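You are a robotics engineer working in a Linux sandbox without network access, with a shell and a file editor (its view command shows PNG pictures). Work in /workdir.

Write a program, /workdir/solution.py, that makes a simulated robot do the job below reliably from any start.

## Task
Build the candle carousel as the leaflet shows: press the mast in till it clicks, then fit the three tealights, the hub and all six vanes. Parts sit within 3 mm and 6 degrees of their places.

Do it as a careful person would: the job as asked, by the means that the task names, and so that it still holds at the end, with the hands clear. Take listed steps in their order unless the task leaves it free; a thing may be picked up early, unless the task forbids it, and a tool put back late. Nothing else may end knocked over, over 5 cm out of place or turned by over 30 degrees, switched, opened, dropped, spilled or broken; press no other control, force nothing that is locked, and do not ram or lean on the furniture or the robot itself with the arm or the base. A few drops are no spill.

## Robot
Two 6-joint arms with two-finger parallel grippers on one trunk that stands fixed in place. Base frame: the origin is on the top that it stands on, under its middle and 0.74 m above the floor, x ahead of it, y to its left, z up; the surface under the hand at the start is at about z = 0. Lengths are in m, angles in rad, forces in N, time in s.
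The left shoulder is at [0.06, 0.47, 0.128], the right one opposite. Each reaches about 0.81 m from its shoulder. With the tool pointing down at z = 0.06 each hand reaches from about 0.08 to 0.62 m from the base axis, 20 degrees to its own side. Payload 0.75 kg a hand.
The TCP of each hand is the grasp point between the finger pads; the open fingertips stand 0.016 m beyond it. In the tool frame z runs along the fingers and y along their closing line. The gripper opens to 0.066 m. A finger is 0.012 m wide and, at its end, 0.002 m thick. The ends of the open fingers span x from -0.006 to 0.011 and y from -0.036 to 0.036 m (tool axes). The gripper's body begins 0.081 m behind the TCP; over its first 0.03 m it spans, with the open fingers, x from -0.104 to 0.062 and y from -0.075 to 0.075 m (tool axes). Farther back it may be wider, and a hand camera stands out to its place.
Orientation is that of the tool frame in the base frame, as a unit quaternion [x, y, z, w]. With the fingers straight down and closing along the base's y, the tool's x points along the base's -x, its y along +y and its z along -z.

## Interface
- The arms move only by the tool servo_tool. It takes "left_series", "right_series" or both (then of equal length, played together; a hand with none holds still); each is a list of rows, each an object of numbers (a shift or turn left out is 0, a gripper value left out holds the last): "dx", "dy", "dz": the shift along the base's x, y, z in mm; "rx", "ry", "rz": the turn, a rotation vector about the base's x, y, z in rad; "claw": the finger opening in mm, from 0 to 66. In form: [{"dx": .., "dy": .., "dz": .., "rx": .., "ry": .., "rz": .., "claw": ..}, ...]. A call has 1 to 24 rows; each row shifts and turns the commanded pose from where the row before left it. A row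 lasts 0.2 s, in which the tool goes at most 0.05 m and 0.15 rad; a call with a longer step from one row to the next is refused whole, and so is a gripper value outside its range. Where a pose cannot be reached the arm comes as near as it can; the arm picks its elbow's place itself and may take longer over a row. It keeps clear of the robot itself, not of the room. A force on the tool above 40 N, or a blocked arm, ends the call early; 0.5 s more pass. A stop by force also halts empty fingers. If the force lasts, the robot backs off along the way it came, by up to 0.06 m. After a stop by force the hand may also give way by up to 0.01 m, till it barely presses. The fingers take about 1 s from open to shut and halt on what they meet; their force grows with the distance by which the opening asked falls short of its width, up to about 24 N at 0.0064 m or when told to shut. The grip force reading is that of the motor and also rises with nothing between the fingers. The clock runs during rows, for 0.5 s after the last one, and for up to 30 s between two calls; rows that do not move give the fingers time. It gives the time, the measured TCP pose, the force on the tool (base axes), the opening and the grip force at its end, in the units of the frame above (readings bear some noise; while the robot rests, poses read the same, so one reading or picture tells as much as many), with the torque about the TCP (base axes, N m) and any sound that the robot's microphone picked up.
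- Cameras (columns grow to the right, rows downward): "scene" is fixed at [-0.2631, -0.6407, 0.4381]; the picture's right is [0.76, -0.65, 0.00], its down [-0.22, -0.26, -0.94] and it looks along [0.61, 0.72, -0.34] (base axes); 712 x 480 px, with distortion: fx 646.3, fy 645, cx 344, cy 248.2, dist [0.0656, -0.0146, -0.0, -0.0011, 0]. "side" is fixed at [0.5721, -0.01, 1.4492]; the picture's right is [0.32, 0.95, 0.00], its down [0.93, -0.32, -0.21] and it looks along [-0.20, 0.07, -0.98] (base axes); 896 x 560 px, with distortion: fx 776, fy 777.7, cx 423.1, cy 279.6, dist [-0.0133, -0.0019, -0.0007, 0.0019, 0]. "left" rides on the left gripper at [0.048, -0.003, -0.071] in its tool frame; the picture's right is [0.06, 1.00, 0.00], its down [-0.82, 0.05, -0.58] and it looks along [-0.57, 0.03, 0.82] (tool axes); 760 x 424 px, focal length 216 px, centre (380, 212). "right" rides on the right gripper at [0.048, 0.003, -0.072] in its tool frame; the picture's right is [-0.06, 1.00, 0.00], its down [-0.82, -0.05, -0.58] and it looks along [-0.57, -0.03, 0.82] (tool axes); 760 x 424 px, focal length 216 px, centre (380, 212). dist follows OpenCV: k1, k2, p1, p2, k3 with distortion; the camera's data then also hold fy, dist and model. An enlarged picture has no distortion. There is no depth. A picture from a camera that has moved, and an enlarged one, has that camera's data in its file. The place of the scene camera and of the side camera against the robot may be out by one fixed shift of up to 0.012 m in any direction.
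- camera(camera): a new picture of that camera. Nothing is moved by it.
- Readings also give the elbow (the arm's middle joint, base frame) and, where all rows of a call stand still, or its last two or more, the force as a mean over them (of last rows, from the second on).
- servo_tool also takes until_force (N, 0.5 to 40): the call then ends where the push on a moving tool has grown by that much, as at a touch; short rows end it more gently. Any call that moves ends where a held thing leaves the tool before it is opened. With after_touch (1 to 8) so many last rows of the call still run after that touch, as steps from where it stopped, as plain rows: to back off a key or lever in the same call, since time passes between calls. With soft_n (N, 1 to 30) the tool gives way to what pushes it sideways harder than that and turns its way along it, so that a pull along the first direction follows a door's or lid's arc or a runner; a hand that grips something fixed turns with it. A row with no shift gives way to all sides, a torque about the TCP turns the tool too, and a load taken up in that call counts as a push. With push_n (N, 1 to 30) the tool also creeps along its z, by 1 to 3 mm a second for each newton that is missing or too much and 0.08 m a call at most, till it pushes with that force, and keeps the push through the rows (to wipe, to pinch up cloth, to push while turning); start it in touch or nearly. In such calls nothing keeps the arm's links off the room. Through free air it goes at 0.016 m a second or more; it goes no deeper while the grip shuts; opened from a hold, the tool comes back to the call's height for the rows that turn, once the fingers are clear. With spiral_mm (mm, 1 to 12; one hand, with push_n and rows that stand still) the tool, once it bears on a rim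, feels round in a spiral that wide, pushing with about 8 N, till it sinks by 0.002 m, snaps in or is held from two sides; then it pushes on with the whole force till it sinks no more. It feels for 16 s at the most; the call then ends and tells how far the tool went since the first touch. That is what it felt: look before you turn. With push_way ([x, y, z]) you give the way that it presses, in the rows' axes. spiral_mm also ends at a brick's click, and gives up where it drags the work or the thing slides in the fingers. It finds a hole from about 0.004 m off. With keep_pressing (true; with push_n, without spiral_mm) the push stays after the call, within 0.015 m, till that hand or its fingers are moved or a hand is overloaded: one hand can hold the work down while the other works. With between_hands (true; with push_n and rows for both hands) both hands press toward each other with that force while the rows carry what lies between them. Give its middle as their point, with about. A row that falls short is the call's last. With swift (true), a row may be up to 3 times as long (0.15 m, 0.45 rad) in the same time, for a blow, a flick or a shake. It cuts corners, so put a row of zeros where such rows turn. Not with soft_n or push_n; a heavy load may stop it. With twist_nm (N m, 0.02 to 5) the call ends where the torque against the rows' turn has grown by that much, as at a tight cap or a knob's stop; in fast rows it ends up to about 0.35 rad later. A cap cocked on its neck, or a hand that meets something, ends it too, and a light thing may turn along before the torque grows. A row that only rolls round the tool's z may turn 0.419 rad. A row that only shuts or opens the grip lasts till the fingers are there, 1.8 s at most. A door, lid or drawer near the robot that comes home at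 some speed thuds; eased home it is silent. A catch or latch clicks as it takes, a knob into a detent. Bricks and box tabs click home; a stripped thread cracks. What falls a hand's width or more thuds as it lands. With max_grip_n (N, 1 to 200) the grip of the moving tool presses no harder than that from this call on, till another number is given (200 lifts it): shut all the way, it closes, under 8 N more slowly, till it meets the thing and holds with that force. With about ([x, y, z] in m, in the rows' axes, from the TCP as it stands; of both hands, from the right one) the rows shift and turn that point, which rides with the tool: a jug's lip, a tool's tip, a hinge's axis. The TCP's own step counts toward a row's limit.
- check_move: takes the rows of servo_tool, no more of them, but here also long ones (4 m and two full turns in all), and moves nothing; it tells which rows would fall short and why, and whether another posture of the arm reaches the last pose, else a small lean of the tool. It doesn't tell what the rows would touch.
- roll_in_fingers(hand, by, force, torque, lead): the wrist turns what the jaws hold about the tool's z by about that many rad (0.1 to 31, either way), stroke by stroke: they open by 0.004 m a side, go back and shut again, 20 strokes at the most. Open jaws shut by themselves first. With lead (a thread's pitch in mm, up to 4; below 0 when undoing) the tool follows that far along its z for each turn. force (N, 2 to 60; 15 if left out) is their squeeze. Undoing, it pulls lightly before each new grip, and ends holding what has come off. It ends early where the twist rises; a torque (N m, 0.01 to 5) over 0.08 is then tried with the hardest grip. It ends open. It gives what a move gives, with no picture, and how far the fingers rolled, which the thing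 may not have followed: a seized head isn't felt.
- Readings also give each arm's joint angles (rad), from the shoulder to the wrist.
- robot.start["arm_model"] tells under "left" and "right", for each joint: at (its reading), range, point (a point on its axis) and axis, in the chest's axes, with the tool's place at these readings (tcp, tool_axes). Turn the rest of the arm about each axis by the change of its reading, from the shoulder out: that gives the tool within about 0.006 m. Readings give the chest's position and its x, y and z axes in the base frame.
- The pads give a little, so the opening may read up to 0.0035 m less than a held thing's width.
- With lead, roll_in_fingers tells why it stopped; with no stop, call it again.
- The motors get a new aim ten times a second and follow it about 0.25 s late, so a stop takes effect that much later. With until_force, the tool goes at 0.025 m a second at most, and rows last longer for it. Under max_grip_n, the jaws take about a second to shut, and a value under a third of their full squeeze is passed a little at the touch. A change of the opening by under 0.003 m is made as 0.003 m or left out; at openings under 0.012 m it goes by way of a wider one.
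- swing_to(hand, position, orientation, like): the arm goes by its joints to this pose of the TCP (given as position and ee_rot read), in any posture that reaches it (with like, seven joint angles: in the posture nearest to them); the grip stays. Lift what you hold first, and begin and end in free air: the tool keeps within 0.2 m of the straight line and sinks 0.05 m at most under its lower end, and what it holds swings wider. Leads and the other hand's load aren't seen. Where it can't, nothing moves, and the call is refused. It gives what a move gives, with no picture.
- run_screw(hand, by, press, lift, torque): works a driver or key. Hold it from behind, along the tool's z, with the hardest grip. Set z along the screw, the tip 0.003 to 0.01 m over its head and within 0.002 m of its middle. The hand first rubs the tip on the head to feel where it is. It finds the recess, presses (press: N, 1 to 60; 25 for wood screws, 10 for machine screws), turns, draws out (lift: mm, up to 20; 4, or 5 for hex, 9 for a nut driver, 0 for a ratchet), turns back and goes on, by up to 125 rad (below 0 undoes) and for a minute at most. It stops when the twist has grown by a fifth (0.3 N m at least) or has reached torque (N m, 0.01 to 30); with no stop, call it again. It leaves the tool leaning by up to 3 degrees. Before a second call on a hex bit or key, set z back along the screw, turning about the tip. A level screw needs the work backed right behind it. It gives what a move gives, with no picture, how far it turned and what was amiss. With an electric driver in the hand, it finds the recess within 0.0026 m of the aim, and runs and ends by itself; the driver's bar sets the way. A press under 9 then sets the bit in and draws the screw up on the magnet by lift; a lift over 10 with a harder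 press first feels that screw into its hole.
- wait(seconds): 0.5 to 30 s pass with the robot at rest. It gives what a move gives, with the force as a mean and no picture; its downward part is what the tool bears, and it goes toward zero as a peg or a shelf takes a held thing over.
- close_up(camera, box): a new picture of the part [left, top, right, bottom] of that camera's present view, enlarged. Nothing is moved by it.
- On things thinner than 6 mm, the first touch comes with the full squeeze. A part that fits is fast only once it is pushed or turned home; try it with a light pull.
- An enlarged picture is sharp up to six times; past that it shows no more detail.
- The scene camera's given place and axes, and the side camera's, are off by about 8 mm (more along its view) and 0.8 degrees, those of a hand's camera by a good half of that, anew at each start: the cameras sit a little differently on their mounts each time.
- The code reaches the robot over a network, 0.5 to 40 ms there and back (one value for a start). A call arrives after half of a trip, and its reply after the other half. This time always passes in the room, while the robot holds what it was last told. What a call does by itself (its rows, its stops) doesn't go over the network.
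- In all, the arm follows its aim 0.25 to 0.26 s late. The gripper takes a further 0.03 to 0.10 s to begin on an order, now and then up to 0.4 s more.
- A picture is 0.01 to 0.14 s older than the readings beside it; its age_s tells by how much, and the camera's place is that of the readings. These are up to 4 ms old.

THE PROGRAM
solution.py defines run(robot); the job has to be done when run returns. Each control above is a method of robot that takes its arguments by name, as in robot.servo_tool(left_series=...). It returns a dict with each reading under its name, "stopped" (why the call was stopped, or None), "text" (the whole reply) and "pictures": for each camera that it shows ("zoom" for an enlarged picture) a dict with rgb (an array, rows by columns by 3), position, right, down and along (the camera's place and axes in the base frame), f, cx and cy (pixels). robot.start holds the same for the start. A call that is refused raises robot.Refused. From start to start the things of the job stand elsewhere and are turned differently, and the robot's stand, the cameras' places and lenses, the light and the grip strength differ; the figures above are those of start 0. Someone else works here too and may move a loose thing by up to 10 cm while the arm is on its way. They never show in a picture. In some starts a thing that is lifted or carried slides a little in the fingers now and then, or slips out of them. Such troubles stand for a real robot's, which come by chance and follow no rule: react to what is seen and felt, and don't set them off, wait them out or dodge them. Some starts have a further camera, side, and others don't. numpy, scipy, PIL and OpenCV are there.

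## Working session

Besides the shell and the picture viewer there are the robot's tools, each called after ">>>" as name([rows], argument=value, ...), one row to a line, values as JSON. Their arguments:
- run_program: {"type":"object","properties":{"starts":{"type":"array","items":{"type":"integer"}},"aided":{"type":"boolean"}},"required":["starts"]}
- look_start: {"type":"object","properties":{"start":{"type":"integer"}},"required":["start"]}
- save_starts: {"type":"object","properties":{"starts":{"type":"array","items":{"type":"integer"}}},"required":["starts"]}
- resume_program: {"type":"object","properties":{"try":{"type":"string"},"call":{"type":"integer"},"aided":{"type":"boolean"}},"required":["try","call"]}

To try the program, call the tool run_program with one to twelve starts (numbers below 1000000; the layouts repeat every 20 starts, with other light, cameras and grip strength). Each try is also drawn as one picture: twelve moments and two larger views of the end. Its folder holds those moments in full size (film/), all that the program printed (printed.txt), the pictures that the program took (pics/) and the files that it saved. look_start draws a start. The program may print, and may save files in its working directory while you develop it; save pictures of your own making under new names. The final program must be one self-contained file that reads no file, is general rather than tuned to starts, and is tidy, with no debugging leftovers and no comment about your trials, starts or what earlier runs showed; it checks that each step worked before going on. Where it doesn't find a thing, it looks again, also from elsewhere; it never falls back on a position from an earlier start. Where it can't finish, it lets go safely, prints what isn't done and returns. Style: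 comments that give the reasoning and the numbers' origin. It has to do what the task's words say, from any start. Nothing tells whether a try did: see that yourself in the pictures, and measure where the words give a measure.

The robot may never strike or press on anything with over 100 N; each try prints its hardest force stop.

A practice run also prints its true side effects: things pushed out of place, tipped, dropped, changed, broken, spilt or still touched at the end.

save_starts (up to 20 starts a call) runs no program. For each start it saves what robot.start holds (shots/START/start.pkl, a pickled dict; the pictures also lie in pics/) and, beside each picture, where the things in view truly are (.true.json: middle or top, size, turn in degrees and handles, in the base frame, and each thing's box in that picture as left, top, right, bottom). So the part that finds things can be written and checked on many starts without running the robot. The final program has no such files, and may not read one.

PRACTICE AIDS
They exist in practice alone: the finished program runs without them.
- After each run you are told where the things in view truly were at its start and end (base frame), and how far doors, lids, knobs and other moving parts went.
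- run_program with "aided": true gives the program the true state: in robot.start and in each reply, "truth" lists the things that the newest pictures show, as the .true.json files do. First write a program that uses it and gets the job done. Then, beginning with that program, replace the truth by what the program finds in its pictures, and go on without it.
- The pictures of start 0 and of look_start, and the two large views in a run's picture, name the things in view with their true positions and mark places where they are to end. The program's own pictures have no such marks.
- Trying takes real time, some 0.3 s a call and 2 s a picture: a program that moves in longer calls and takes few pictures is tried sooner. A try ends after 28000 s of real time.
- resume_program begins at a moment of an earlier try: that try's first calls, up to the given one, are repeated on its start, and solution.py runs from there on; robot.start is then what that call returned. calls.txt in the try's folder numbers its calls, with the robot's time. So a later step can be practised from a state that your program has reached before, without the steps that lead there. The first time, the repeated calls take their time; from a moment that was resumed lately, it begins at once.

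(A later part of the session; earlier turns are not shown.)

```bash
cd /workdir; cat src/k_job.py
```

```text
# --------------------------------------------------------------------------
# The job: the leaflet's steps in their order, and what to do when one fails
# --------------------------------------------------------------------------

KIT = {"mast": 1, "tealight": 3, "hub": 1, "vane": 6}     # in the leaflet's order
TRIES_A_PART = 6


class Job(Hands):
    def __init__(self, robot):
        super().__init__(robot)
        self.leads = []             # places where a part has gone missing
        self.inspected = set()      # kinds of parts that have been seen complete

    def facing(self, arm):
        """The direction from the mast to an arm's shoulder."""
        x, y = (arm.calibration.base - BASE_POSE)[:2, 3]
        return math.atan2(y, x)

    def free_seats(self, name):
        scene = self.scene
        if name == "mast":
            local = shift(z=(BASE_HEIGHT - SOCKET_DEPTH) * MM)
            return [Seat(scene.base, local @ turn(Z, k * 30 * DEG), SOCKET_DEPTH * MM) for k in range(12)]
        if name == "hub":
            # At best with a slot 30 degrees to either side of the left arm, which fits most vanes.
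            local = shift(z=(MAST_LENGTH - NEEDLE_LENGTH) * MM) @ turn(Z, self.facing(self.left) + 30 * DEG)
            return [Seat(scene.seated("mast")[0], local @ turn(Z, k * 20 * DEG), NEEDLE_LENGTH * MM, 0.2 * (k % 3 > 0))
                    for k in range(18)]
        support, places, depth = ((scene.base, POCKETS, POCKET_DEPTH) if name == "tealight"
                                  else (scene.seated("hub")[0], SLOTS, PEG_LENGTH))
        seats = [Seat(support, local, depth * MM) for local in places
                 if not any(np.allclose(local, part.seat.local) for part in scene.seated(name))]
        if name == "vane" and scene.seated(name):
            # An arm reaches the slots within some 40 degrees of its own side; others have to be brought there.
            for direction in [self.facing(arm) + aside * DEG for arm in self.arms for aside in (-25, 0, 25)]:
                spin, seat = min(((wrapped(direction - yaw(s.pose)), s) for s in seats if not s.spin),
                                 key=lambda entry: abs(entry[0]))
                if abs(spin) > 15 * DEG:
                    seats.append(Seat(support, seat.local, seat.depth, 0.6 + 0.3 * abs(spin), spin))
        return seats

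    def missing(self):
        return {name: count - sum(part.name == name for part in self.scene.parts) for name, count in KIT.items()}

    def take_stock(self, views, **region):
        """Add the missing parts that some views show. Gives places where others may be."""
        found, hints = find_parts(views, self.scene, self.missing(), list(self.scene.parts), **region)
        self.scene.parts += found
        for part in found:
            part.seen_closely = bool(region)
        # A part that was lost sight of may be in its place after all.
        for name, support in (("tealight", None), ("hub", "mast"), ("vane", "hub")):
            for part in found:
                if part.name == name and (not support or self.scene.seated(support)):
                    part.seat = next((seat for seat in self.free_seats(name)
                                      if not seat.spin and (is_home(part, seat) or in_slot(part, seat))), None)
                    if part.seat and name == "hub":
                        self.scene.note_spin()
        log("found", [(t.name, t.middle / MM) for t in found], "hints", hints)
        return hints

    def look_around(self, place):
        """Look for missing parts round a place, from up to four sides."""
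        marker, views = Thing("place", VANE, shift(*place - VANE.centre)), []
        arms = sorted((arm for arm in self.arms if not arm.held), key=lambda arm: np.linalg.norm(arm.pose[:3, 3] - place))
        # Beside the mast, a part may also have stayed on the rotor.
        top = 0.22 if self.scene.rotor() and np.linalg.norm(place[:2]) < 0.15 else 0.075
        for back in (0.13, 0.1, 0.16, 0.1):
            for arm in arms:
                goal = self.viewpoint(arm, marker, back, unlike=[view.pose[:3, 3] for view in views])
                if goal is not None:
                    with contextlib.suppress(Trouble):
                        self.travel(arm, goal, WIDE_OPEN)
                        views.append(self.look(arm))
                        break
            if len(views) >= 2:
                self.drop_absent(views)
                self.take_stock(views, low=place[:2] - 0.17, high=np.r_[place[:2] + 0.17, top])
                if not any(self.missing().values()):
                    break

    def drop_absent(self, views):
        """Forget the loose parts that should show well in some views and don't."""
        for part in self.scene.loose():
            trial, others = copy.copy(part), [t for t in self.scene.things if t is not part]
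            near = [view for view in views if np.linalg.norm(view.pose[:3, 3] - part.middle) < 0.33]
            fit = fit_edges([(view, trial) for view in near], [trial], others, (3, 2, 1.5), prior(1.5 * MM, 2 * DEG))
            if fit.count > 120 and fit.share < 0.8 * part.shape.least_share:
                log("absent", part.name, part.middle / MM, fit.share, fit.count)
                self.scene.parts.remove(part)

    def search(self):
        """Look over the whole table again, and then closely wherever it shows a trace of a missing part."""
        views = [view for arm in self.arms if not arm.held for view in self.sweep(arm, SURVEY)]
        self.drop_absent(views)
        self.follow_up(self.take_stock(views))

    def follow_up(self, hints):
        for place in hints:
            if any(self.missing().values()) and all(np.linalg.norm(place - p.middle) > 0.03 for p in self.scene.parts):
                self.look_around(place)

    def choose(self, name):
        """The loose part of a kind to go next, and the plan for it.

        Those on top go first, then those near the mast, which the petals would later be in the way of.
        """
        def covered(part):
            points = apply(part.pose, part.shape.skin(4)[0]) + 0.008 * Z
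            return any(other.shape.distance(apply(inverse(other.pose), points)).min() < 0
                       for other in self.scene.loose() if other is not part)

        seats = self.free_seats(name)
        parts = sorted(self.scene.loose(name), key=lambda p: covered(p) + 0.1 * len(p.shunned) + np.linalg.norm(p.middle[:2]))
        for hemmed_in, part in itertools.product((False, True), parts):
            part.hemmed_in = hemmed_in
            pair = self.planner.plan(part, seats)
            if pair:
                log("PLAN", name, part.middle / MM, describe(pair))
                return part, pair
        # Perhaps it only seems so, and a closer look shows it to lie otherwise.
        raise Lost(min(self.scene.loose(name), key=lambda p: np.linalg.det(p.information)))

    def fetch(self, name):
        for _ in range(4):
            part, pair = self.choose(name)
            if not pair.placing.seat.spin:
                break
            self.turn_rotor(self.arms, pair.placing.seat.spin)
        self.pick(pair.pick, part)
        return pair.pick.arm

    def deliver(self, arm):
        """Bring the held part to its seat, or to a place from which that can be done."""
        part = arm.held
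        for _ in range(6):
            holding = Reach(arm, Grasp(inverse(arm.grip), arm.grasp.width, seats=arm.grasp.seats), None, None, 0)
            pair = self.planner.plan(part, self.free_seats(part.name), holding)
            log("DELIVER", part.name, pair and describe(pair))
            if not pair:
                break
            if pair.meeting:
                self.hand_over(*pair.meeting)
                arm = arm.other
            elif pair.placing.seat.spin:
                self.turn_rotor([arm.other], pair.placing.seat.spin)
            else:
                self.place(pair.placing)
                return self.release(arm, part, pair.placing.seat)
        self.lay_down(arm)

    def release(self, arm, part, seat):
        """Draw back from a placed part, and count it as done only if it is seen to sit."""
        scene = self.scene
        part.information = prior(1.5 * MM, np.array([0.5, 0.5, 3]) * DEG)
        if seat.support is not scene.board and (part.shape is not MAST or arm.snapped):
            part.seat = self.free_seats("mast")[0] if part.shape is MAST else seat
        self.draw_back(arm)
        if part in scene.rotor():
            self.await_rotor(arm)
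        if part.seat and part.shape is MAST:
            # Once it has clicked it is locked, and must not be pulled at whatever the picture says.
            with contextlib.suppress(Lost):
                part.doubtful = not self.sits(arm, part)
        elif part.seat:
            self.check(arm, part)
        scene.reseat()

    def check(self, arm, part):
        """See to it that a seated part is home, or else no longer counts as seated."""
        for presses_left in (2, 1, 0):
            part.doubtful = not self.sits(arm, part)
            if part.doubtful and not in_slot(part, part.seat):
                part.seat = None
                raise Trouble("the %s doesn't sit in its place" % part.name)
            if not (part.doubtful and presses_left):
                return
            with contextlib.suppress(Trouble):
                arm = self.press_again(part)

    def inspect(self, name):
        """Look over all the parts of a kind once more: fitting one may have disturbed another."""
        for part in self.scene.seated(name):
            self.check(self.watcher(part), part)
            self.scene.reseat()
        self.inspected.add(name)

    def watcher(self, part):
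        """An arm whose camera has a part in view; one is brought there if need be."""
        arms = sorted(self.arms, key=lambda arm: np.linalg.norm(arm.pose[:3, 3] - part.middle))
        for arm in arms:
            if self.in_view(arm, part):
                return arm
        for arm in arms:
            goal = self.viewpoint(arm, part, 0.1)
            if goal is not None:
                self.travel(arm, goal, WIDE_OPEN)
                return arm
        raise Trouble("the %s can't be looked at" % part.name)

    def lay_down(self, arm):
        """Set the held part down on a free spot of the board, however it lies in the fingers."""
        part, scene = arm.held, self.scene
        others = cKDTree(np.vstack([apply(t.pose, t.shape.skin(6)[0])[:, :2] for t in scene.standing()]))
        options = []
        for x, y, spin, lean in itertools.product((-0.12, -0.06, 0, 0.06), np.arange(-0.36, 0.37, 0.04),
                                                  range(0, 360, 45), (0, 30)):
            tool = frame(rot(spin * DEG * Z) @ DOWN @ rot(lean * DEG * Y), (x, y, 0))
            points = apply(tool, np.vstack([apply(arm.grip, part.shape.outposts()), TIP]))
            # Room all round lets it be picked up again; the lower it can be let go, the better.
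            room = min(others.query(points[:, :2])[0].min(), (BOARD_HALF - np.abs(points[:, :2])).min() + 0.01,
                       np.linalg.norm(points[:, :2] - BASE_POSE[:2, 3], axis=1).min() - BASE_RADIUS * MM)
            tool[2, 3] = BOARD_TOP + 0.002 - points[:, 2].min()
            options.append((np.ptp(points[:, 2]) - 2 * min(room, 0.03) + 0.02 * abs(y), tool))
        for _, tool in sorted(options, key=lambda option: option[0]):
            q = arm.angles(np.array([shift(z=0.08) @ tool, tool, tool @ shift(z=-HOVER)]), 1)
            if (np.abs(q - q[1]).max() < 0.8 and scene.arm_gap(arm, q[:1], other=False)[0] > ROUTE_MARGIN
                    and scene.hand_gap(tool, WIDE_OPEN, scene.standing()) > 0):
                break
        else:
            raise Trouble("there is no room to lay the %s down" % part.name)
        self.travel(arm, q[0])
        # Go down by steps, as the part may hang lower than it is believed to.
        for height in np.linspace(0.07, 0, 8):
            arm.go(shift(z=height) @ tool, 0.005)
            if arm.pose[2, 3] > tool[2, 3] + height + 0.004:
                break
        self.let_go(arm, min(arm.opening + 0.025, WIDE_OPEN))
        self.write_off(part)

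    def write_off(self, part):
        """Forget where a part is, and note where to look for it."""
        scene = self.scene
        for thing in scene.rotor() if part.shape is HUB and part.seat else [part]:
            scene.parts.remove(thing)
        self.leads.append(np.r_[part.middle[:2], 0.025])

    def get_clear(self):
        """After a step has broken off, take the hands straight out of any tight place."""
        for arm in sorted(self.arms, key=lambda arm: bool(arm.held)):
            if self.scene.arm_gap(arm, arm.q[None])[0] < 0:
                with contextlib.suppress(Trouble):
                    if not arm.held:
                        self.let_go(arm, min(arm.opening + 0.004, WIDE_OPEN))
                    elif self.scene.arm_gap(arm, arm.q[None], other=False)[0] < 0:
                        arm.go(shift(z=0.02) @ arm.pose, 0.006)

    def resume(self, arm):
        """Go on with the part that a hand should hold; it may have slid, or slipped out."""
        part = arm.held
        try:
            self.sight_held(arm)
        except Lost:
            if arm.opening > EMPTY:
                return self.lay_down(arm)
            self.open(arm, 0.03)
            self.inspected.clear()      # it may have fallen on what was finished
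            return self.write_off(part)
        # After several setbacks with one hold, it is better to begin anew.
        if self.planner.setbacks % 5 == 4:
            return self.lay_down(arm)
        self.deliver(arm)

    def advance(self, name):
        """Do what comes next toward having all parts of a kind in place."""
        holder = next((arm for arm in self.arms if arm.held), None)
        if holder:
            self.resume(holder)
        elif self.leads:
            self.look_around(self.leads.pop())
        elif len(self.scene.seated(name)) == KIT[name]:
            self.inspect(name)
        elif self.scene.loose(name):
            self.deliver(self.fetch(name))
        else:
            self.search()

    def next_step(self, tries):
        for name, count in KIT.items():
            complete = len(self.scene.seated(name)) == count
            if not complete or (count > 1 and name not in self.inspected):
                if tries[name] < TRIES_A_PART * count + 8:
                    return name
                if not complete and name != "tealight":     # the other parts don't rest on these
                    break
        return None

    def assemble(self):
        tries = collections.Counter()
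        while name := self.next_step(tries):
            tries[name] += 1
            fitted = len(self.scene.seated(name))
            try:
                self.advance(name)
                if len(self.scene.seated(name)) > fitted:
                    self.planner.setbacks = 0
            except (Trouble, ValueError, ArithmeticError) as trouble:   # the last two: a degenerate fit
                log("TROUBLE", traceback.format_exc(limit=-3))
                self.planner.setbacks += 1
                if isinstance(trouble, Lost) and all(arm.held is not trouble.thing for arm in self.arms):
                    self.write_off(trouble.thing)
                self.get_clear()
            keep(self, "%s%d" % (name, len(self.scene.seated(name))))

    def build(self):
        self.follow_up(self.take_stock(self.survey()))
        keep(self, "survey")
        self.assemble()

    def finish(self):
        """Leave the hands empty and clear of the work, and say what is not done."""
        for arm in self.arms:
            with contextlib.suppress(Trouble):
                if arm.held:
                    self.lay_down(arm)
        for arm in self.arms:
            with contextlib.suppress(Trouble):
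                self.park(arm)
        for name, count in KIT.items():
            seated = self.scene.seated(name)
            if len(seated) < count:
                print("Not done: %d of %d %s(s) not fitted." % (count - len(seated), count, name))
            if any(part.doubtful for part in seated):
                print("Not sure: a %s may not be quite home." % name)


def run(robot):
    job = Job(robot)
    try:
        job.build()
    except Trouble as trouble:
        print("Stopped early:", trouble)
    job.finish()
```

```bash
cd /workdir; cat src/j_hands.py
```

```text
# --------------------------------------------------------------------------
# Picking up, handing over and putting in place, each checked by eye
# --------------------------------------------------------------------------

POSTURE_DOUBT = prior(np.array([1, 1, 0.7]) * MM, 0.5 * DEG)    # how far two postures of the calibrated arms disagree
GRIP_DOUBT = prior(np.array([0.8, 0.5, 0.8]) * MM, np.array([1.5, 3, 2.5]) * DEG)     # in the tool's axes
# How a thing may have moved unseen. The fingers fix it across their faces, but it may slide between them.
ANY_WAY = prior(6 * MM, 9 * DEG)
ON_THE_TABLE = prior(np.array([6, 6, 1.5]) * MM, np.array([2, 2, 9]) * DEG)
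IN_THE_FINGERS = prior(np.array([6, 1, 6]) * MM, np.array([3, 10, 6]) * DEG)
EMPTY = 0.4 * MM        # shut fingers read less than this; on a petal they read 0.8 mm


class Lost(Trouble):
    """A part is not where it was believed to be."""

    def __init__(self, thing):
        super().__init__("the %s is not where it was" % thing.name)
        self.thing = thing


@contextlib.contextmanager
def trying(reach, thing):
    """If something goes wrong within, that grasp is avoided from then on."""
    try:
        yield
    except Trouble:
        thing.shunned.add((reach.arm, reach.grasp))
        raise


def loosened(information, by):
    """A belief after some more doubt has come in."""
    return np.linalg.inv(np.linalg.inv(information + prior(0.005, 0.15)) + np.linalg.inv(by))


def turned_belief(information, R):
    both = np.kron(np.eye(2), R)
    return both @ information @ both.T


def is_home(thing, seat):
    """Within the 3 mm and 6 degrees allowed, less the error of a measurement (and a vane's droop)."""
    distance, angle = pose_change(thing.shape, seat.pose, thing.pose)
    if thing.shape is VANE:
        return distance < 2.2 * MM and angle < 4.5 * DEG
    return distance < 2.7 * MM and angle < 5 * DEG


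def offset(thing, seat):
    """Where the end of a part that goes in first is, from where it will be."""
    return apply(thing.pose, thing.shape.entry) - apply(seat.pose, thing.shape.entry)


def in_slot(thing, seat):
    """Whether a vane has its peg at least partly in a slot."""
    distance, angle = pose_change(thing.shape, seat.pose, thing.pose)
    return thing.shape is VANE and distance < PEG_LENGTH * MM and angle < 20 * DEG


class Hands(Cell):
    def __init__(self, robot):
        super().__init__(robot)
        self.planner = Planner(self.scene)

    def close_look(self, arm, thing):
        return self.look(arm, thing.middle, thing.shape.radius + 0.008)

    def refit(self, thing, views, belief, slack=ANY_WAY, riders=()):
        """Fit a thing near where it is believed to be, then with more slack.

        Gives the share of its outline that is found, or 0 if it isn't there.
        """
        movers, things = [thing, *riders], self.scene.things
        expected = [mover.pose for mover in movers]
        best = Fit(), expected, belief
        for reaches, belief in (((3, 2, 1.5, 1), belief), ((10, 7, 4, 2.5, 1.5, 1), loosened(belief, slack))):
            for mover, pose in zip(movers, expected):
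                mover.pose = pose
            fit = fit_edges([(view, thing) for view in views], movers, things, reaches, belief)
            if fit.share > best[0].share + 0.1 * (best[0].share > thing.shape.least_share):
                best = fit, [mover.pose for mover in movers], belief
            if fit.share > 0.8:
                break
        fit, poses, belief = best
        found = fit.share > thing.shape.least_share and fit.count >= 25
        log("refit", thing.name, "share %.2f" % fit.share, fit.count, difference(expected[0], poses[0]) / [MM, MM, MM, DEG, DEG, DEG])
        for mover, pose in zip(movers, poses if found else expected):
            mover.pose = pose
        if found:
            thing.information = fit.information + belief
        keep(self, "view", views, thing)
        return fit.share * found

    def sight(self, arm, thing, slack=ANY_WAY):
        return self.refit(thing, [self.close_look(arm, thing)], loosened(thing.information, POSTURE_DOUBT), slack)

    def sight_held(self, arm, view=None):
        """Measure how the part lies in the fingers."""
        thing, view = arm.held, view or self.close_look(arm, arm.held)
        belief, slack = (turned_belief(doubt, arm.pose[:3, :3]) for doubt in (GRIP_DOUBT, IN_THE_FINGERS))
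        for swung in (0, 20, -20, 40, -40) if arm.opening > EMPTY else (0,):
            thing.pose = arm.pose @ shift(*TIP) @ turn(Y, swung * DEG) @ shift(*-TIP) @ arm.grip
            if self.refit(thing, [view], belief, slack):
                before, arm.grip = arm.grip, inverse(arm.pose) @ thing.pose
                slide = apply(arm.grip, thing.shape.entry) - apply(before, thing.shape.entry)
                arm.unsure |= np.linalg.norm(slide) > 2.5 * MM
                return
        thing.pose = arm.pose @ arm.grip
        raise Lost(thing)

    def show(self, arm):
        """Let the other hand look at a held part from the side.

        A hand's own camera sees little of what it holds, and may misjudge by 3 mm how far off that is.
        """
        thing, arm.unsure = arm.held, False
        goal = self.viewpoint(arm.other, thing, 0.14, (0, 75), [(arm.pose @ arm.calibration.mount)[:3, 3]])
        log("show", goal)
        if goal is not None:
            with contextlib.suppress(Trouble):
                self.travel(arm.other, goal, meeting=True)
                thing.information = turned_belief(IN_THE_FINGERS, arm.pose[:3, :3])
                if self.sight(arm.other, thing) and self.sight(arm, thing):
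                    arm.grip = inverse(arm.pose) @ thing.pose
                thing.pose = arm.pose @ arm.grip

    def match_rotor(self, view, spin):
        """Fit the rotor from a trial turn. Gives the share of its slots' and shanks' edges found, and the fitted turn.

        The hub's rim looks the same at any turn, and the petals wobble too much to count.
        """
        rotor = self.scene.rotor()
        trial = [Thing(t.name, t.shape, about_mast(spin) @ t.pose) for t in rotor]
        things = trial + [t for t in self.scene.things if t not in rotor]
        fit = fit_edges([(view, t) for t in trial], trial, things, (5, 3, 1.5), prior(1 * MM, np.array([1.5, 1.5, 6]) * DEG))
        found = [m["good"][m["in_hole"] if m["thing"] is trial[0] else m["outline"] & (m["colours"] == WOOD)]
                 for m in fit.matches]
        return sum(map(np.sum, found)) / (sum(map(len, found)) + 3), wrapped(yaw(trial[0].pose) - yaw(rotor[0].pose))

    def sight_rotor(self, arm, view=None):
        """Measure the hub on its needle, where it tips by two degrees and spins at a touch. Gives its turn."""
        scene = self.scene
        scene.reseat()
        hub, *vanes = scene.rotor()
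        before, view = yaw(hub.pose), view or self.close_look(arm, hub)
        # The right turn finds some 90 % of the edges, a wrong one under 45 %, and one that is
        # off by whole slots up to 85 %. A greater turn has to fit clearly better than a smaller one.
        share, spin = self.match_rotor(view, 0)
        for trial in (7, -7, 14, -14, 21, -21, 28, -28):
            if share < 0.8:
                share, spin = max((share, spin), self.match_rotor(view, trial * DEG), key=lambda m: m[0] - 0.2 * abs(m[1]))
        if vanes and share < 0.7:
            other = max(self.match_rotor(view, spin + k * 60 * DEG) for k in range(1, 6))
            if other[0] > max(share + 0.2, 0.8):
                share, spin = other
        log("rotor", "%.2f %.0f" % (share, spin / DEG))
        scene.spin_rotor(spin * (share > 0.45))
        belief = prior(1 * MM, 1.5 * DEG)
        if not self.refit(hub, [view], belief, prior(3 * MM, np.array([5, 5, 1]) * DEG), vanes) and share < 0.45:
            raise Lost(hub)
        scene.note_spin()
        return wrapped(yaw(hub.pose) - before)

    def expect_rotor(self, arm, view=None):
        if abs(self.sight_rotor(arm, view)) > 10 * DEG:
            raise Trouble("the hub has turned")

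    def await_rotor(self, arm):
        """Watch the hub till it has come to rest."""
        for count in range(10):
            if count:
                arm.call(self.robot.wait, seconds=1.0)
            if abs(self.sight_rotor(arm)) < (2 if count else 4) * DEG:
                break
        self.scene.reseat()

    def shut(self, arm, width):
        """Close the fingers; tells whether they have met something of this width."""
        arm.send(np.array([arm.command] * 2), 0.0)
        log("shut on", "%.1f of %.1f" % (arm.opening / MM, width / MM), arm.reply[arm.side + "_finger_force"])
        # The pads give by up to 3.5 mm.
        return max(width - 0.0045, EMPTY) < arm.opening < width + 0.003

    def open(self, arm, opening):
        arm.held = None
        arm.send(np.array([arm.command] * 2), opening)

    def let_go(self, arm, opening):
        self.open(arm, opening)
        self.draw_back(arm)

    def draw_back(self, arm):
        arm.go(arm.pose @ shift(z=-0.012), 0.006, rest=0)
        arm.go(arm.pose @ shift(z=0.012 - HOVER), 0.02)

    def reach_in(self, reach, thing):
        """From the hover, bring the open fingers round a part. Tells whether they have got there."""
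        arm, tool = reach.arm, thing.pose @ reach.grasp.hold
        arm.go(tool @ shift(z=-0.014), 0.02, within=1 * MM)
        arm.go(tool, 0.006, within=1.3 * MM)
        log("at grasp", (apply(arm.pose, TIP) - apply(tool, TIP)) / MM)
        return arm.miss(tool) < 3 * MM

    def take(self, reach, thing):
        arm = reach.arm
        with trying(reach, thing):
            if not (self.reach_in(reach, thing) and self.shut(arm, reach.grasp.width)):
                self.let_go(arm, reach.opening)
                raise Trouble("the fingers missed the " + thing.name)
        # The closing fingers draw the part to their middle.
        grip = inverse(arm.pose) @ thing.pose
        grip[1, 3] -= apply(grip @ reach.grasp.hold, TIP)[1]
        arm.held, arm.grip, arm.grasp, arm.unsure = thing, grip, reach.grasp, False
        thing.pose = arm.pose @ grip

    def pick(self, reach, thing):
        arm, planned = reach.arm, thing.pose
        with trying(reach, thing):
            self.travel(arm, reach.hover, reach.opening)
        # A poor fit may mean that from afar a part was taken to lie the wrong way up.
        if self.sight(arm, thing, ON_THE_TABLE) < thing.shape.least_share + 0.13 * (not thing.seen_closely):
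            raise Lost(thing)
        distance, angle = apart(planned @ reach.grasp.hold, thing.pose @ reach.grasp.hold)
        if distance > 0.005 or angle > 8 * DEG:
            raise Trouble("the %s has shifted" % thing.name)
        self.take(reach, thing)
        arm.go(shift(z=0.004) @ arm.pose, 0.004, rest=0)
        arm.go(shift(z=LIFT - 0.004) @ arm.pose, 0.012)
        self.sight_held(arm)

    def hand_over(self, giving, taking):
        giver, taker, thing = giving.arm, taking.arm, giving.arm.held
        self.travel(giver, giving.hover)
        with trying(taking, thing):
            self.travel(taker, taking.hover, taking.opening, meeting=True)
            if not self.sight(taker, thing):
                raise Lost(thing)
        giver.grip = inverse(giver.pose) @ thing.pose
        self.take(taking, thing)
        self.let_go(giver, giving.opening)
        self.sight_held(taker)

    def aim(self, arm, seat):
        """One picture of the held part and its seat: what is off in the calibration then cancels."""
        scene, thing, over, support = self.scene, arm.held, arm.pose, seat.support
        scene.reseat()
        if thing.shape is HUB and support.shape is MAST:
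            # The hub hides the needle below it, so draw it aside, away from the camera.
            with contextlib.suppress(Trouble):
                arm.go(shift(*-0.042 * unit(over[:3, 0] * [1, 1, 0]) + 0.005 * Z) @ over, 0.02)
        view = self.look(arm, (apply(seat.pose, thing.shape.entry) + thing.middle) / 2, 0.065)
        self.sight_held(arm, view)
        if arm.unsure and support is not scene.board:
            self.show(arm)
        if support.shape is HUB:
            self.expect_rotor(arm, view)
            # The peg will right the hub; and should it have drawn the hub up, it has to push it down again.
            seen, known = (apply(pose, HUB_TOP * MM * Z) for pose in (support.pose, support.seat.pose))
            support.pose = shift(*np.clip(seen - known, -0.002, 0.002)) @ support.seat.pose
        elif support is not scene.board:
            # Where it is too much hidden, its known place is good to a millimetre as well.
            self.refit(support, [view], prior(np.array([1, 1, 0.5]) * MM, 0.2 * DEG))

    def lower(self, arm, seat, height, step, within=None):
        """Take the held part to this height over its seat."""
        arm.go(shift(z=height) @ seat.pose @ inverse(arm.grip), step, within, apply(arm.grip, arm.held.shape.entry))
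        log("lowered to", "%.0f" % (height / MM), (offset(arm.held, seat) - height * Z) / MM, arm.reply[arm.side + "_contact_force"])

    def enter(self, arm, seat):
        """Get the held part into its seat; if it stays on the rim or slips off it, look and aim again."""
        thing = arm.held
        for _ in range(4):
            self.aim(arm, seat)
            if np.linalg.norm(offset(thing, seat)[:2]) > 0.01:
                self.lower(arm, seat, seat.depth + OVER, 0.02)
            self.lower(arm, seat, seat.depth + 0.003, 0.008, 0.9 * MM)
            # The arm gives about 1 mm per newton, so a part on the rim is pressed with some 6 N only.
            self.lower(arm, seat, max(seat.depth - 0.007, -0.001), 0.003)
            if offset(thing, seat)[2] < max(seat.depth - 0.003, 0.003) and self.push_down(arm, seat):
                return
            arm.go(shift(z=seat.depth + 0.01 - offset(thing, seat)[2]) @ arm.pose, 0.006)
            arm.unsure = True
        raise Trouble("the %s doesn't go in" % thing.name)

    def push_down(self, arm, seat):
        """Aim below the seat, which presses by as many newtons as millimetres. Tells whether the part is in."""
        # A vane may jam at any height, and the hub tips away under it by a millimetre.
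        aims = {VANE: (-0.003, -0.007), HUB: (-0.001, -0.005), MAST: (-0.001,), TEALIGHT: ()}[arm.held.shape]
        for height in aims if seat.depth else ():
            with contextlib.suppress(Trouble):
                self.lower(arm, seat, height, 0.003)
            x, y, z = offset(arm.held, seat)
            if z > seat.depth - 0.006 or math.hypot(x, y) > 0.005:
                return False
            if z < 0.001:
                break
        return True

    def press_home(self, arm):
        """Push the mast down till its catch is heard; such a push fit takes 30 N at the most."""
        for force in (18, 24, 30):
            if not arm.snapped:
                arm.call(self.robot.servo_tool, **{arm.side + "_series": [{}] * 7}, push_n=force, push_way=[0, 0, -1])
        arm.anchor()

    def place(self, reach):
        """Put the held part in its seat and open the fingers."""
        arm, seat, thing = reach.arm, reach.seat, reach.arm.held
        self.travel(arm, reach.hover)
        arm.snapped = False
        self.enter(arm, seat)
        if thing.shape is MAST:
            # It may have clicked even if the push breaks off, and must not be pulled at then.
            with contextlib.suppress(Trouble):
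                self.press_home(arm)
        self.open(arm, reach.opening)
        thing.pose, thing.shunned = seat.pose, set()

    def press_again(self, vane):
        """Push a vane on into its slot; pulling it out would lift the hub off with it. Gives the arm."""
        grasps = [g for g in grasps_of("vane") if g.seats]
        reach = min((r for arm in self.arms for r in self.planner.picks(arm, vane, grasps, 1)),
                    key=lambda r: r.cost, default=None)
        if not reach:
            raise Trouble("a vane that stands too high is out of reach")
        arm, local = reach.arm, inverse(vane.seat.pose) @ vane.pose
        self.travel(arm, reach.hover, reach.opening)
        self.expect_rotor(arm)
        vane.pose = vane.seat.pose @ local
        self.sight(arm, vane)
        self.take(reach, vane)
        with contextlib.suppress(Trouble):
            self.lower(arm, vane.seat, -0.007, 0.003)
        self.let_go(arm, reach.opening)
        return arm

    def second_look(self, arm, thing, views):
        """Add a close view of a thing from another side."""
        for arm in (arm, arm.other):
            goal = self.viewpoint(arm, thing, 0.07, unlike=[view.pose[:3, 3] for view in views])
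            if goal is not None and not arm.held:
                with contextlib.suppress(Trouble):
                    self.travel(arm, goal)
                    return views.append(self.seat_look(arm, thing))

    def seat_look(self, arm, thing):
        """A close view of a seated part; of a vane, together with the hub."""
        if thing.shape is VANE:
            return self.look(arm, apply(thing.pose, 0.02 * X), 0.075)
        return self.close_look(arm, thing)

    def sits(self, arm, thing):
        """Whether a part is home in its seat. Raises Lost if it is gone."""
        views = [self.seat_look(arm, thing)]
        for again in (False, True):
            self.scene.reseat()
            if again:
                self.second_look(arm, thing, views)
            if thing.shape is VANE:     # it is judged against the hub as the same picture shows it
                views = views[-1:]
                self.sight_rotor(views[0].arm, views[0])
            found = self.refit(thing, views, prior(np.array([0.8, 0.8, 1.5]) * MM, 2 * DEG))
            log("off seat", thing.name, np.array(pose_change(thing.shape, thing.seat.pose, thing.pose)) / [MM, DEG], difference(thing.seat.pose, thing.pose) / [MM, MM, MM, DEG, DEG, DEG])
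            if found and is_home(thing, thing.seat):
                return True
        if not found:
            raise Lost(thing)
        return False

    def drag_rotor(self, arm, angle):
        """With the open fingers round a seated vane, turn the hub. Caged so, it neither jams nor runs on."""
        path, done = self.planner.drag(arm, arm.pose, angle)
        log("drag", angle / DEG, done / DEG)
        if len(path):
            for q in path[[len(path) // 2, -1]]:
                if ball_gap(*arm_balls(arm, q), *arm_balls(arm.other, arm.other.q)) < ARMS_APART:
                    self.park(arm.other, make_way=False)
            arm.follow(path, rest=2)
            self.scene.spin_rotor(done)

    def turn_rotor(self, arms, angle):
        reach = self.planner.crank(arms, angle)
        if not reach:
            raise Trouble("the hub can't be turned")
        arm = reach.arm
        if arm.other.held:
            self.park(arm.other)
        self.travel(arm, reach.hover, reach.opening)
        self.expect_rotor(arm)
        if self.reach_in(reach, reach.vane):
            self.drag_rotor(arm, angle)
        self.draw_back(arm)
        self.await_rotor(arm)
```

```bash
cd /workdir; cat src/i_grasps.py
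```

```text
# --------------------------------------------------------------------------
# Ways to hold each part, and which of them an arm can use where
# --------------------------------------------------------------------------

HOVER = 0.045           # how far back from a grasp the hand stops to look
LIFT = 0.035            # takes a peg out of its hole and over the blocks beside it
OVER = 0.016            # how far over a seat's mouth a part is held for a look
SPARE_OPENINGS = (0.016, 0.011, 0.007, 0.005)       # beyond a part's width: ample, and for tight places
LEAST_GAP = 1.5 * MM    # about twice the error of a corrected move
MEETING_TURNS = Rotation.from_euler("ZXY", list(itertools.product((-40, -20, 0, 20, 40), (-25, 0, 25), range(0, 360, 30))),
                                    degrees=True).as_matrix()


class Grasp:
    """`hold` is the tool's pose in the part's frame; `seats` tells if the part may be put in its place so."""

    def __init__(self, hold, width, cost=0.0, seats=True):
        self.hold, self.width, self.cost, self.seats = hold, width, cost, seats


def pinches(centre, closing, approach, width, depth, leans, cost=0.0, seats=True):
    """Grasps on one pair of faces (mm), leaning about the closing line, with the camera on either side.

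    The fingertips go `depth` beyond the centre.
    """
    for lean in leans:
        z = rot(closing * lean * DEG) @ approach
        for y in (closing, -closing):
            R = np.c_[np.cross(y, z), y, z]
            hold = frame(R, (np.array(centre) + depth * z) * MM - R @ TIP)
            yield Grasp(hold, width * MM, cost + 0.5 * (lean / 45) ** 2, seats)


def mast_grasps():
    for azimuth in range(0, 180, 20):
        for grasp in pinches((0, 0, 112), heading(azimuth), -Z, 12.5, 3, range(-90, 91, 15)):
            # The camera can't see the foot from straight above it.
            grasp.cost += 3 * (np.linalg.norm(apply(grasp.hold, [0.048, 0, -0.072])[:2]) < 0.035)
            yield grasp
        yield from pinches((0, 0, 60), heading(azimuth), -Z, 12.5, 3, (-120, -90, -60, 60, 90, 120), 1, False)


def hub_grasps():
    for azimuth in range(0, 180, 20):
        yield from pinches((0, 0, 24), heading(azimuth), -Z, 15, 3, range(-45, 46, 15))
        yield from pinches((0, 0, 5), heading(azimuth), Z, 56.2, 3, range(-60, 61, 30), 1, False)


def tealight_grasps():
    """Across the lobes, or from a straight flank to the lobe opposite."""
    for azimuth in (90, 135, 225):
        closing = heading(azimuth)
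        extent = CUP @ closing[:2]
        lobe = CUP[np.argmax(extent)]
        along = lobe - closing[:2] * (lobe @ closing[:2] - (extent.max() + extent.min()) / 2)
        yield from pinches((*along, CUP_HEIGHT - 4), closing, -Z, np.ptp(extent), 3, range(-50, 51, 10))
        # For one that has fallen over.
        yield from pinches((*along, 6), closing, Z, np.ptp(extent), 3, range(-100, 101, 25), 1, False)


def vane_grasps():
    for x in (2, 7, 12):
        yield from pinches((x, 0, 8), Y, -Z, SHANK_WIDTH, 3, range(-60, 61, 15), 0.02 * x)
    for x in (13, 27):
        yield from pinches((x, 0, 3), Y, Z, SHANK_WIDTH, 2, range(-45, 46, 15), 0.5, False)
    for side in (1, -1):
        for x, z, width, cost in ((14, 0, SHANK_HEIGHT, 0.5), (10, 0, SHANK_HEIGHT, 0.7),
                                  (0, -PEG_LENGTH, SHANK_HEIGHT + PEG_LENGTH, 1)):
            yield from pinches((x, side, z + width / 2), Z, -side * Y, width, 2, range(-45, 46, 15), cost, False)
        yield from pinches((0, side, -8), X, -side * Y, 7, 2, range(-30, 31, 15), 1, False)
    # Across the shank's edges, for one that lies aslant.
    for roll in (-60, -35, -17, 17, 35, 60):
        closing = rot(roll * DEG * X) @ Z
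        width = np.abs(closing) @ [0, SHANK_WIDTH, SHANK_HEIGHT]
        for side in (1, -1):
            yield from pinches((14, 0, SHANK_HEIGHT / 2), closing, side * np.cross(X, closing), width, 2.5,
                               range(-40, 41, 20), 1.2, False)
    for closing, width in ((X, 7), (Y, 5)):
        yield from pinches((0, 0, -9), closing, Z, width, 3, range(-60, 61, 20), 0.6, False)
    # On the petal, 9 mm in from its edge, which leaves all of the shank free for the other hand.
    R = PETAL[:3, :3]
    for x, y, inward in ((40, 8, -90), (40, -8, 90), (54, 5, -130), (54, -5, 130), (57, 0, 180)):
        centre = apply(PETAL, np.array([x, y, 0]) * MM) / MM
        yield from pinches(centre, R @ Z, R @ heading(inward), 1.7, 1, range(-30, 31, 15), 0.2, False)


@functools.cache
def grasps_of(name):
    """Those of a part's grasps in which the closing fingers meet nothing but the two faces."""
    grasps = {"mast": mast_grasps, "hub": hub_grasps, "tealight": tealight_grasps, "vane": vane_grasps}[name]()
    return [g for g in grasps
            if gap_to_hand(inverse(g.hold), SHAPES[name], fingers_shape(round(g.width / MM + 3)), 0.01) > 0.5 * MM]


class Reach:
    """An arm at a part with a grasp: the tool's pose, the angles at the hover before it, and how far to open."""

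    def __init__(self, arm, grasp, tool, hover, cost, seat=None):
        self.arm, self.grasp, self.tool, self.hover, self.cost, self.seat = arm, grasp, tool, hover, cost, seat
        self.opening = None


def awkwardness(q):
    """Grows toward a straight elbow or wrist, where the calibration and the control are at their worst."""
    return 0.08 / (q[..., 2] - 0.4) + 0.08 / (np.abs(q[..., 4]) - 0.15) + 0.04 * q[..., 3] ** 2


def reaches(arm, grasps, pose, up, seat=None):
    """The grasps of a part at a pose that are in an arm's reach, also `up` higher and drawn back."""
    if not grasps:
        return []
    tools = pose @ np.array([g.hold for g in grasps])
    q = arm.angles(np.array([tools, tools @ shift(z=-HOVER), shift(z=up) @ tools]), 1)
    cost = awkwardness(q[0]) + np.where(np.abs(q - q[0]).max((0, 2)) < 0.8, 0, np.nan)
    cost += seat.cost if seat else 0
    return [Reach(arm, g, tools[k], q[1 if seat is None else 2, k], cost[k] + g.cost / 2, seat)
            for k, g in enumerate(grasps) if np.isfinite(cost[k])]


def cheapest(options, check, count, tries=150):
    """Check options from the cheapest on, till `count` have passed; the check may add to their cost."""
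    passed = []
    for option in sorted(options, key=lambda o: o.cost)[:tries]:
        if len(passed) >= count and option.cost > passed[count - 1].cost:
            break
        if check(option):
            passed = sorted(passed + [option], key=lambda o: o.cost)
    return passed[:count]


class Seat:
    """Where a part is to go: a pose on a support, entered from `depth` above; the hub may first have to `spin`."""

    def __init__(self, support, local, depth, cost=0.0, spin=0.0):
        self.support, self.local, self.depth, self.cost, self.spin = support, local, depth, cost, spin

    @property
    def pose(self):
        return self.support.pose @ turn(Z, self.spin) @ self.local


class Pair:
    """A pick and a placing; with a `meeting`, they are for different hands."""

    def __init__(self, pick, placing):
        self.pick, self.placing, self.meeting = pick, placing, None

    @property
    def cost(self):
        return self.pick.cost + self.placing.cost + (self.meeting[0].cost if self.meeting else 0)


def beside(grasp):
    """How far to open a hand that is close beside the other."""
    return min(max(grasp.width + 0.013, 0.016), WIDE_OPEN)


@functools.cache
def hands_apart(first, second):
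    """Whether either of two hands can come and go while the other holds the same part."""
    for mine, theirs in ((first, second), (second, first)):
        fingers = fingers_shape(round(beside(mine) / MM))
        for back, shape in itertools.product((0, 0.012, 0.028), (fingers_shape(round(theirs.width / MM)), GRIPPER)):
            if gap_to_hand(inverse(mine.hold @ shift(z=-back)) @ theirs.hold, shape, fingers, 0.005) < 2.5 * LEAST_GAP:
                return False
    return True


def about_mast(angle):
    return BASE_POSE @ turn(Z, angle) @ inverse(BASE_POSE)


class Planner:
    def __init__(self, scene):
        self.scene, self.arms = scene, scene.arms
        self.setbacks = 0       # since the last part was fitted

    def whim(self, count=None):
        """Random costs that grow with repeated setbacks, so that a plan that fails isn't tried for ever."""
        return 0.5 * np.clip(self.setbacks - 1, 0, 4) * self.scene.rng.random(count)

    def has_room(self, reach, thing):
        """Whether the hand fits round the part and can come and go; chooses the opening."""
        arm, scene = reach.arm, self.scene
        # A part that is already held a little deeper than planned may drop the last bit into its seat.
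        tool = shift(z=0.004 * (arm.held is thing)) @ reach.tool
        pose = tool @ inverse(reach.grasp.hold)
        others = [t for t in scene.standing() if t is not thing]
        if reach.seat and reach.seat.spin:
            others = [Thing(t.name, t.shape, about_mast(reach.seat.spin) @ t.pose) if t in scene.rotor() else t for t in others]
        best = -1
        for spare in SPARE_OPENINGS:
            opening = min(max(reach.grasp.width + spare, 0.014), WIDE_OPEN)
            gap = 1
            for back in (0, 0.012, 0.028):
                if gap > 0:
                    gap = min(gap, scene.hand_gap(tool @ shift(z=-back), opening,
                                                  others + [Thing(thing.name, thing.shape, pose)]))
            if gap > best + 1 * MM:
                best, reach.opening = gap, opening
            if gap > 2 * LEAST_GAP:
                break
        # If there is no other way to get at a part, the tapered fingers may brush what is beside it.
        least = 0.1 * MM if thing.hemmed_in and not reach.seat else LEAST_GAP
        if best < least or scene.hand_gap(shift(z=0.02) @ reach.tool, reach.grasp.width, others) < least:
            return False
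        link_gap = scene.link_gap(arm, np.array([arm.angles(reach.tool, 1), reach.hover])).min()
        reach.cost += LEAST_GAP / best + max(0.05 - link_gap, 0) / 0.05 + self.whim()
        return link_gap > 0.012

    def picks(self, arm, thing, grasps, count):
        return cheapest(self.ways_to_take(arm, thing, grasps), lambda reach: self.has_room(reach, thing), count)

    def ways_to_take(self, arm, thing, grasps):
        options = reaches(arm, grasps, thing.pose, LIFT)
        for reach in options:
            reach.cost += 2 * ((arm, reach.grasp) in thing.shunned)
        return options

    def placings(self, arm, thing, grasps, seats):
        """For each grasp that can, its best way to a seat."""
        options = [reach for seat in seats for reach in reaches(arm, grasps, seat.pose, seat.depth + OVER, seat)]
        for reach in options:
            reach.cost += 2 * ((arm, reach.grasp) in thing.shunned)
        return [best for grasp in grasps for best in
                cheapest([o for o in options if o.grasp is grasp], lambda reach: self.has_room(reach, thing), 1, 3)]

    def direct(self, thing, seats, holding=None, check=lambda pair: True):
        """The best pick (or the grasp that a hand is `holding`) and placing in one grasp; None if there is none."""
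        grasps, pairs = [g for g in grasps_of(thing.name) if g.seats], []
        for arm in [holding.arm] if holding else self.arms:
            picks = {reach.grasp: reach for reach in ([holding] if holding else self.ways_to_take(arm, thing, grasps))}
            pairs += [Pair(picks[placing.grasp], placing) for seat in seats
                      for placing in reaches(arm, list(picks), seat.pose, seat.depth + OVER, seat)]
        room, best, checks = {holding: True}, None, 0
        for pair in sorted(pairs, key=lambda p: p.cost):
            if best and pair.cost >= best.cost or checks > 150:
                break
            for reach in (pair.pick, pair.placing):
                if reach not in room:
                    room[reach], checks = self.has_room(reach, thing), checks + 0.25
                if not room[reach]:
                    break
            else:
                if not best or pair.cost < best.cost:
                    checks += 1
                    if check(pair) and (not best or pair.cost < best.cost):
                        best = pair
        return best

    def spots(self, thing):
        """Free places on the board, in reach of both arms, to stand a part on."""
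        others = cKDTree(np.vstack([apply(t.pose, t.shape.corners)[:, :2] for t in self.scene.standing() if t is not thing]))
        spots = []
        for x, y in itertools.product((-0.13, -0.1, -0.06), np.arange(-0.2, 0.21, 0.04)):
            free = min(others.query([x, y])[0], math.hypot(x - self.scene.base.pose[0, 3], y) - BASE_RADIUS * MM)
            if free > thing.shape.radius + 0.008:
                spots.append((abs(y) + 0.2 * max(0.05 - free, 0) / 0.05, x, y))
        return [Seat(self.scene.board, shift(x, y, BOARD_TOP) @ turn(Z, spin * DEG), 0.0, cost)
                for cost, x, y in sorted(spots)[:4] for spin in range(0, 360, 30)]

    def by_way_of_board(self, thing, seats, holding=None):
        """A pick, and a place to stand the part on from which another grasp can seat it."""
        onward = {}

        def leads_on(pair):
            spot = pair.placing.seat
            if spot not in onward and len(onward) < 16:
                pose, thing.pose = thing.pose, spot.pose
                onward[spot] = self.direct(thing, seats)
                thing.pose = pose
            return onward.get(spot) is not None

        return self.direct(thing, self.spots(thing), holding, leads_on)

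    def meeting(self, giver, given, taker, taken, thing):
        """Where two hands can hold a part at once, with these grasps: (giver's reach, taker's reach), or None."""
        scene = self.scene
        # The hands face each other across the robot, and neither points upward.
        z1, z2 = given.hold[:3, 2], taken.hold[:3, 2]
        across = unit(z1 - z2)
        down = unit(np.cross(across, np.cross(z1 + z2 + 0.01 * given.hold[:3, 0], across)))
        toward = SIDE[giver.side] * Y
        R = (MEETING_TURNS @ np.c_[toward, -Z, np.cross(toward, -Z)] @ np.c_[across, down, np.cross(across, down)].T)
        R = R[((R @ z1)[:, 2] < 0.2) & ((R @ z2)[:, 2] < 0.2)]
        middle = (giver.calibration.base[1, 3] + taker.calibration.base[1, 3]) / 2
        places = np.array(list(itertools.product((-0.17, -0.11, -0.03), middle + np.arange(-2, 3) * 0.11, (0.08, 0.13, 0.2, 0.27))))
        places = places[np.minimum(scene.cloud().query(places)[0], scene.room_gap(places)) > 0.05]
        poses = np.tile(np.eye(4), (len(places), len(R), 1, 1))
        poses[..., :3, :3], poses[..., :3, 3] = R, places[:, None] - R @ thing.shape.centre
        poses = poses.reshape(-1, 4, 4)
        hands = (giver, given), (taker, taken)
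        # Low is better: what slips from there stays near.
        cost = 4 * poses[:, 2, 3] + self.whim(len(poses))
        cost += sum(awkwardness(arm.angles(poses @ grasp.hold, 1)) for arm, grasp in hands)
        order = np.argsort(cost)[:min(600, np.isfinite(cost).sum())]
        for batch in np.split(order, range(40, len(order), 40)):
            q = np.array([arm.angles(np.array([poses[batch] @ g.hold, poses[batch] @ g.hold @ shift(z=-HOVER)]), 1)
                          for arm, g in hands])
            free = np.abs(q[:, 0] - q[:, 1]).max((0, 2)) < 0.8
            for (arm, grasp), angles in zip(hands, q):
                if free.any():
                    free[free] = scene.arm_gap(arm, angles[:, free], beside(grasp), False, False).min(0) > ROUTE_MARGIN
            for k in np.flatnonzero(free):
                pose, points = poses[batch[k]], apply(poses[batch[k]], thing.shape.outposts())
                balls = [arm_balls(arm, q[i, 0, k], beside(grasp), False) for i, (arm, grasp) in enumerate(hands)]
                if (min(scene.room_gap(points).min(), scene.cloud().query(points)[0].min()) > ROUTE_MARGIN + 4 * MM
                        and min(ball_gap(*(b[:LINK_BALLS] for b in balls[i]), *balls[1 - i]) for i in (0, 1)) > 0.01):
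                    both = (Reach(giver, given, pose @ given.hold, q[0, 0, k], cost[batch[k]]),
                            Reach(taker, taken, pose @ taken.hold, q[1, 1, k], 0))
                    both[0].opening, both[1].opening = beside(given), beside(taken)
                    return both
        return None

    def from_hand_to_hand(self, thing, seats, holding=None, twice=False):
        """A pick for one hand (or the grasp it is `holding`), and a placing for the other, that can meet.

        A vane whose shank the first grasp blocks is passed `twice`: first to a pinch on its petal.
        """
        grasps, pairs = grasps_of(thing.name), []
        for giver in [holding.arm] if holding else self.arms:
            picks = [holding] if holding else self.picks(giver, thing, grasps, 14)
            placings = picks and self.placings(giver if twice else giver.other, thing, [g for g in grasps if g.seats], seats)
            if twice and placings:
                last = min(placings, key=lambda reach: reach.cost)
                placings = [Reach(giver.other, g, None, None, last.cost + g.cost + 2 * ((giver.other, g) in thing.shunned), last.seat)
                            for g in grasps if g.width < 3 * MM and hands_apart(g, last.grasp)]
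            pairs += [Pair(pick, placing) for pick in picks for placing in placings]
        pairs = (p for p in sorted(pairs, key=lambda p: p.cost) if hands_apart(p.pick.grasp, p.placing.grasp))
        best = None
        for count, pair in enumerate(itertools.islice(pairs, 25)):
            if best and (count > 5 or pair.cost + 0.8 > best.cost):
                break
            pair.meeting = self.meeting(pair.pick.arm, pair.pick.grasp, pair.placing.arm, pair.placing.grasp, thing)
            if pair.meeting and (not best or pair.cost < best.cost):
                best = pair
        return best

    def plan(self, thing, seats, holding=None):
        """How to get a part nearer to its seat: in one grasp if possible, else in two."""
        pair = self.direct(thing, seats, holding) if not holding or holding.grasp.seats else None
        if not pair and thing.shape in (TEALIGHT, HUB) and (not holding or holding.grasp.seats):
            pair = self.by_way_of_board(thing, seats, holding)
        return (pair or self.from_hand_to_hand(thing, seats, holding)
                or (self.from_hand_to_hand(thing, seats, holding, True) if thing.shape is VANE else None))

    def drag(self, arm, tool, angle):
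        """Angles that carry a tool round the mast, as far toward `angle` as the arm can go and draw back from.

        Also gives how far the hub then turns: the open fingers travel about 12 degrees before they meet the shank.
        """
        play = math.copysign(12 * DEG, angle)
        spins = np.linspace(0, angle + play, 2 + int(abs(angle + play) / 0.1))
        tools = np.array([about_mast(spin) @ tool for spin in spins])
        q = arm.angles(np.array([tools, tools @ shift(z=-HOVER)]), 1)
        steady = np.abs(np.diff(q, axis=1, prepend=q[:, :1])).max((0, 2)) < 0.3
        count = np.cumprod(steady).sum()
        if count:
            centres, radii = arm_balls(arm, q[:, :count])
            count = np.cumprod((self.scene.room_gap(centres) - radii).min((0, 2)) > 0.01).sum()
        spin = spins[max(count - 1, 0)]
        return q[0, 1:count], spin - play if abs(spin) > abs(play) else 0.0

    def crank(self, arms, angle):
        """The best reach round a seated vane's shank for turning the hub by about `angle`: (reach, vane), or None."""
        options = []
        for arm, vane in itertools.product(arms, self.scene.seated("vane")):
            for reach in reaches(arm, [g for g in grasps_of("vane") if g.seats], vane.pose, 0):
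                done = abs(self.drag(arm, reach.tool, angle)[1])
                reach.cost, reach.vane = reach.cost + 3 * (abs(angle) - done), vane
                if done > min(abs(angle) / 2, 0.3):
                    options.append(reach)
        best = cheapest(options, lambda reach: self.has_room(reach, reach.vane), 1)
        return best[0] if best else None
```

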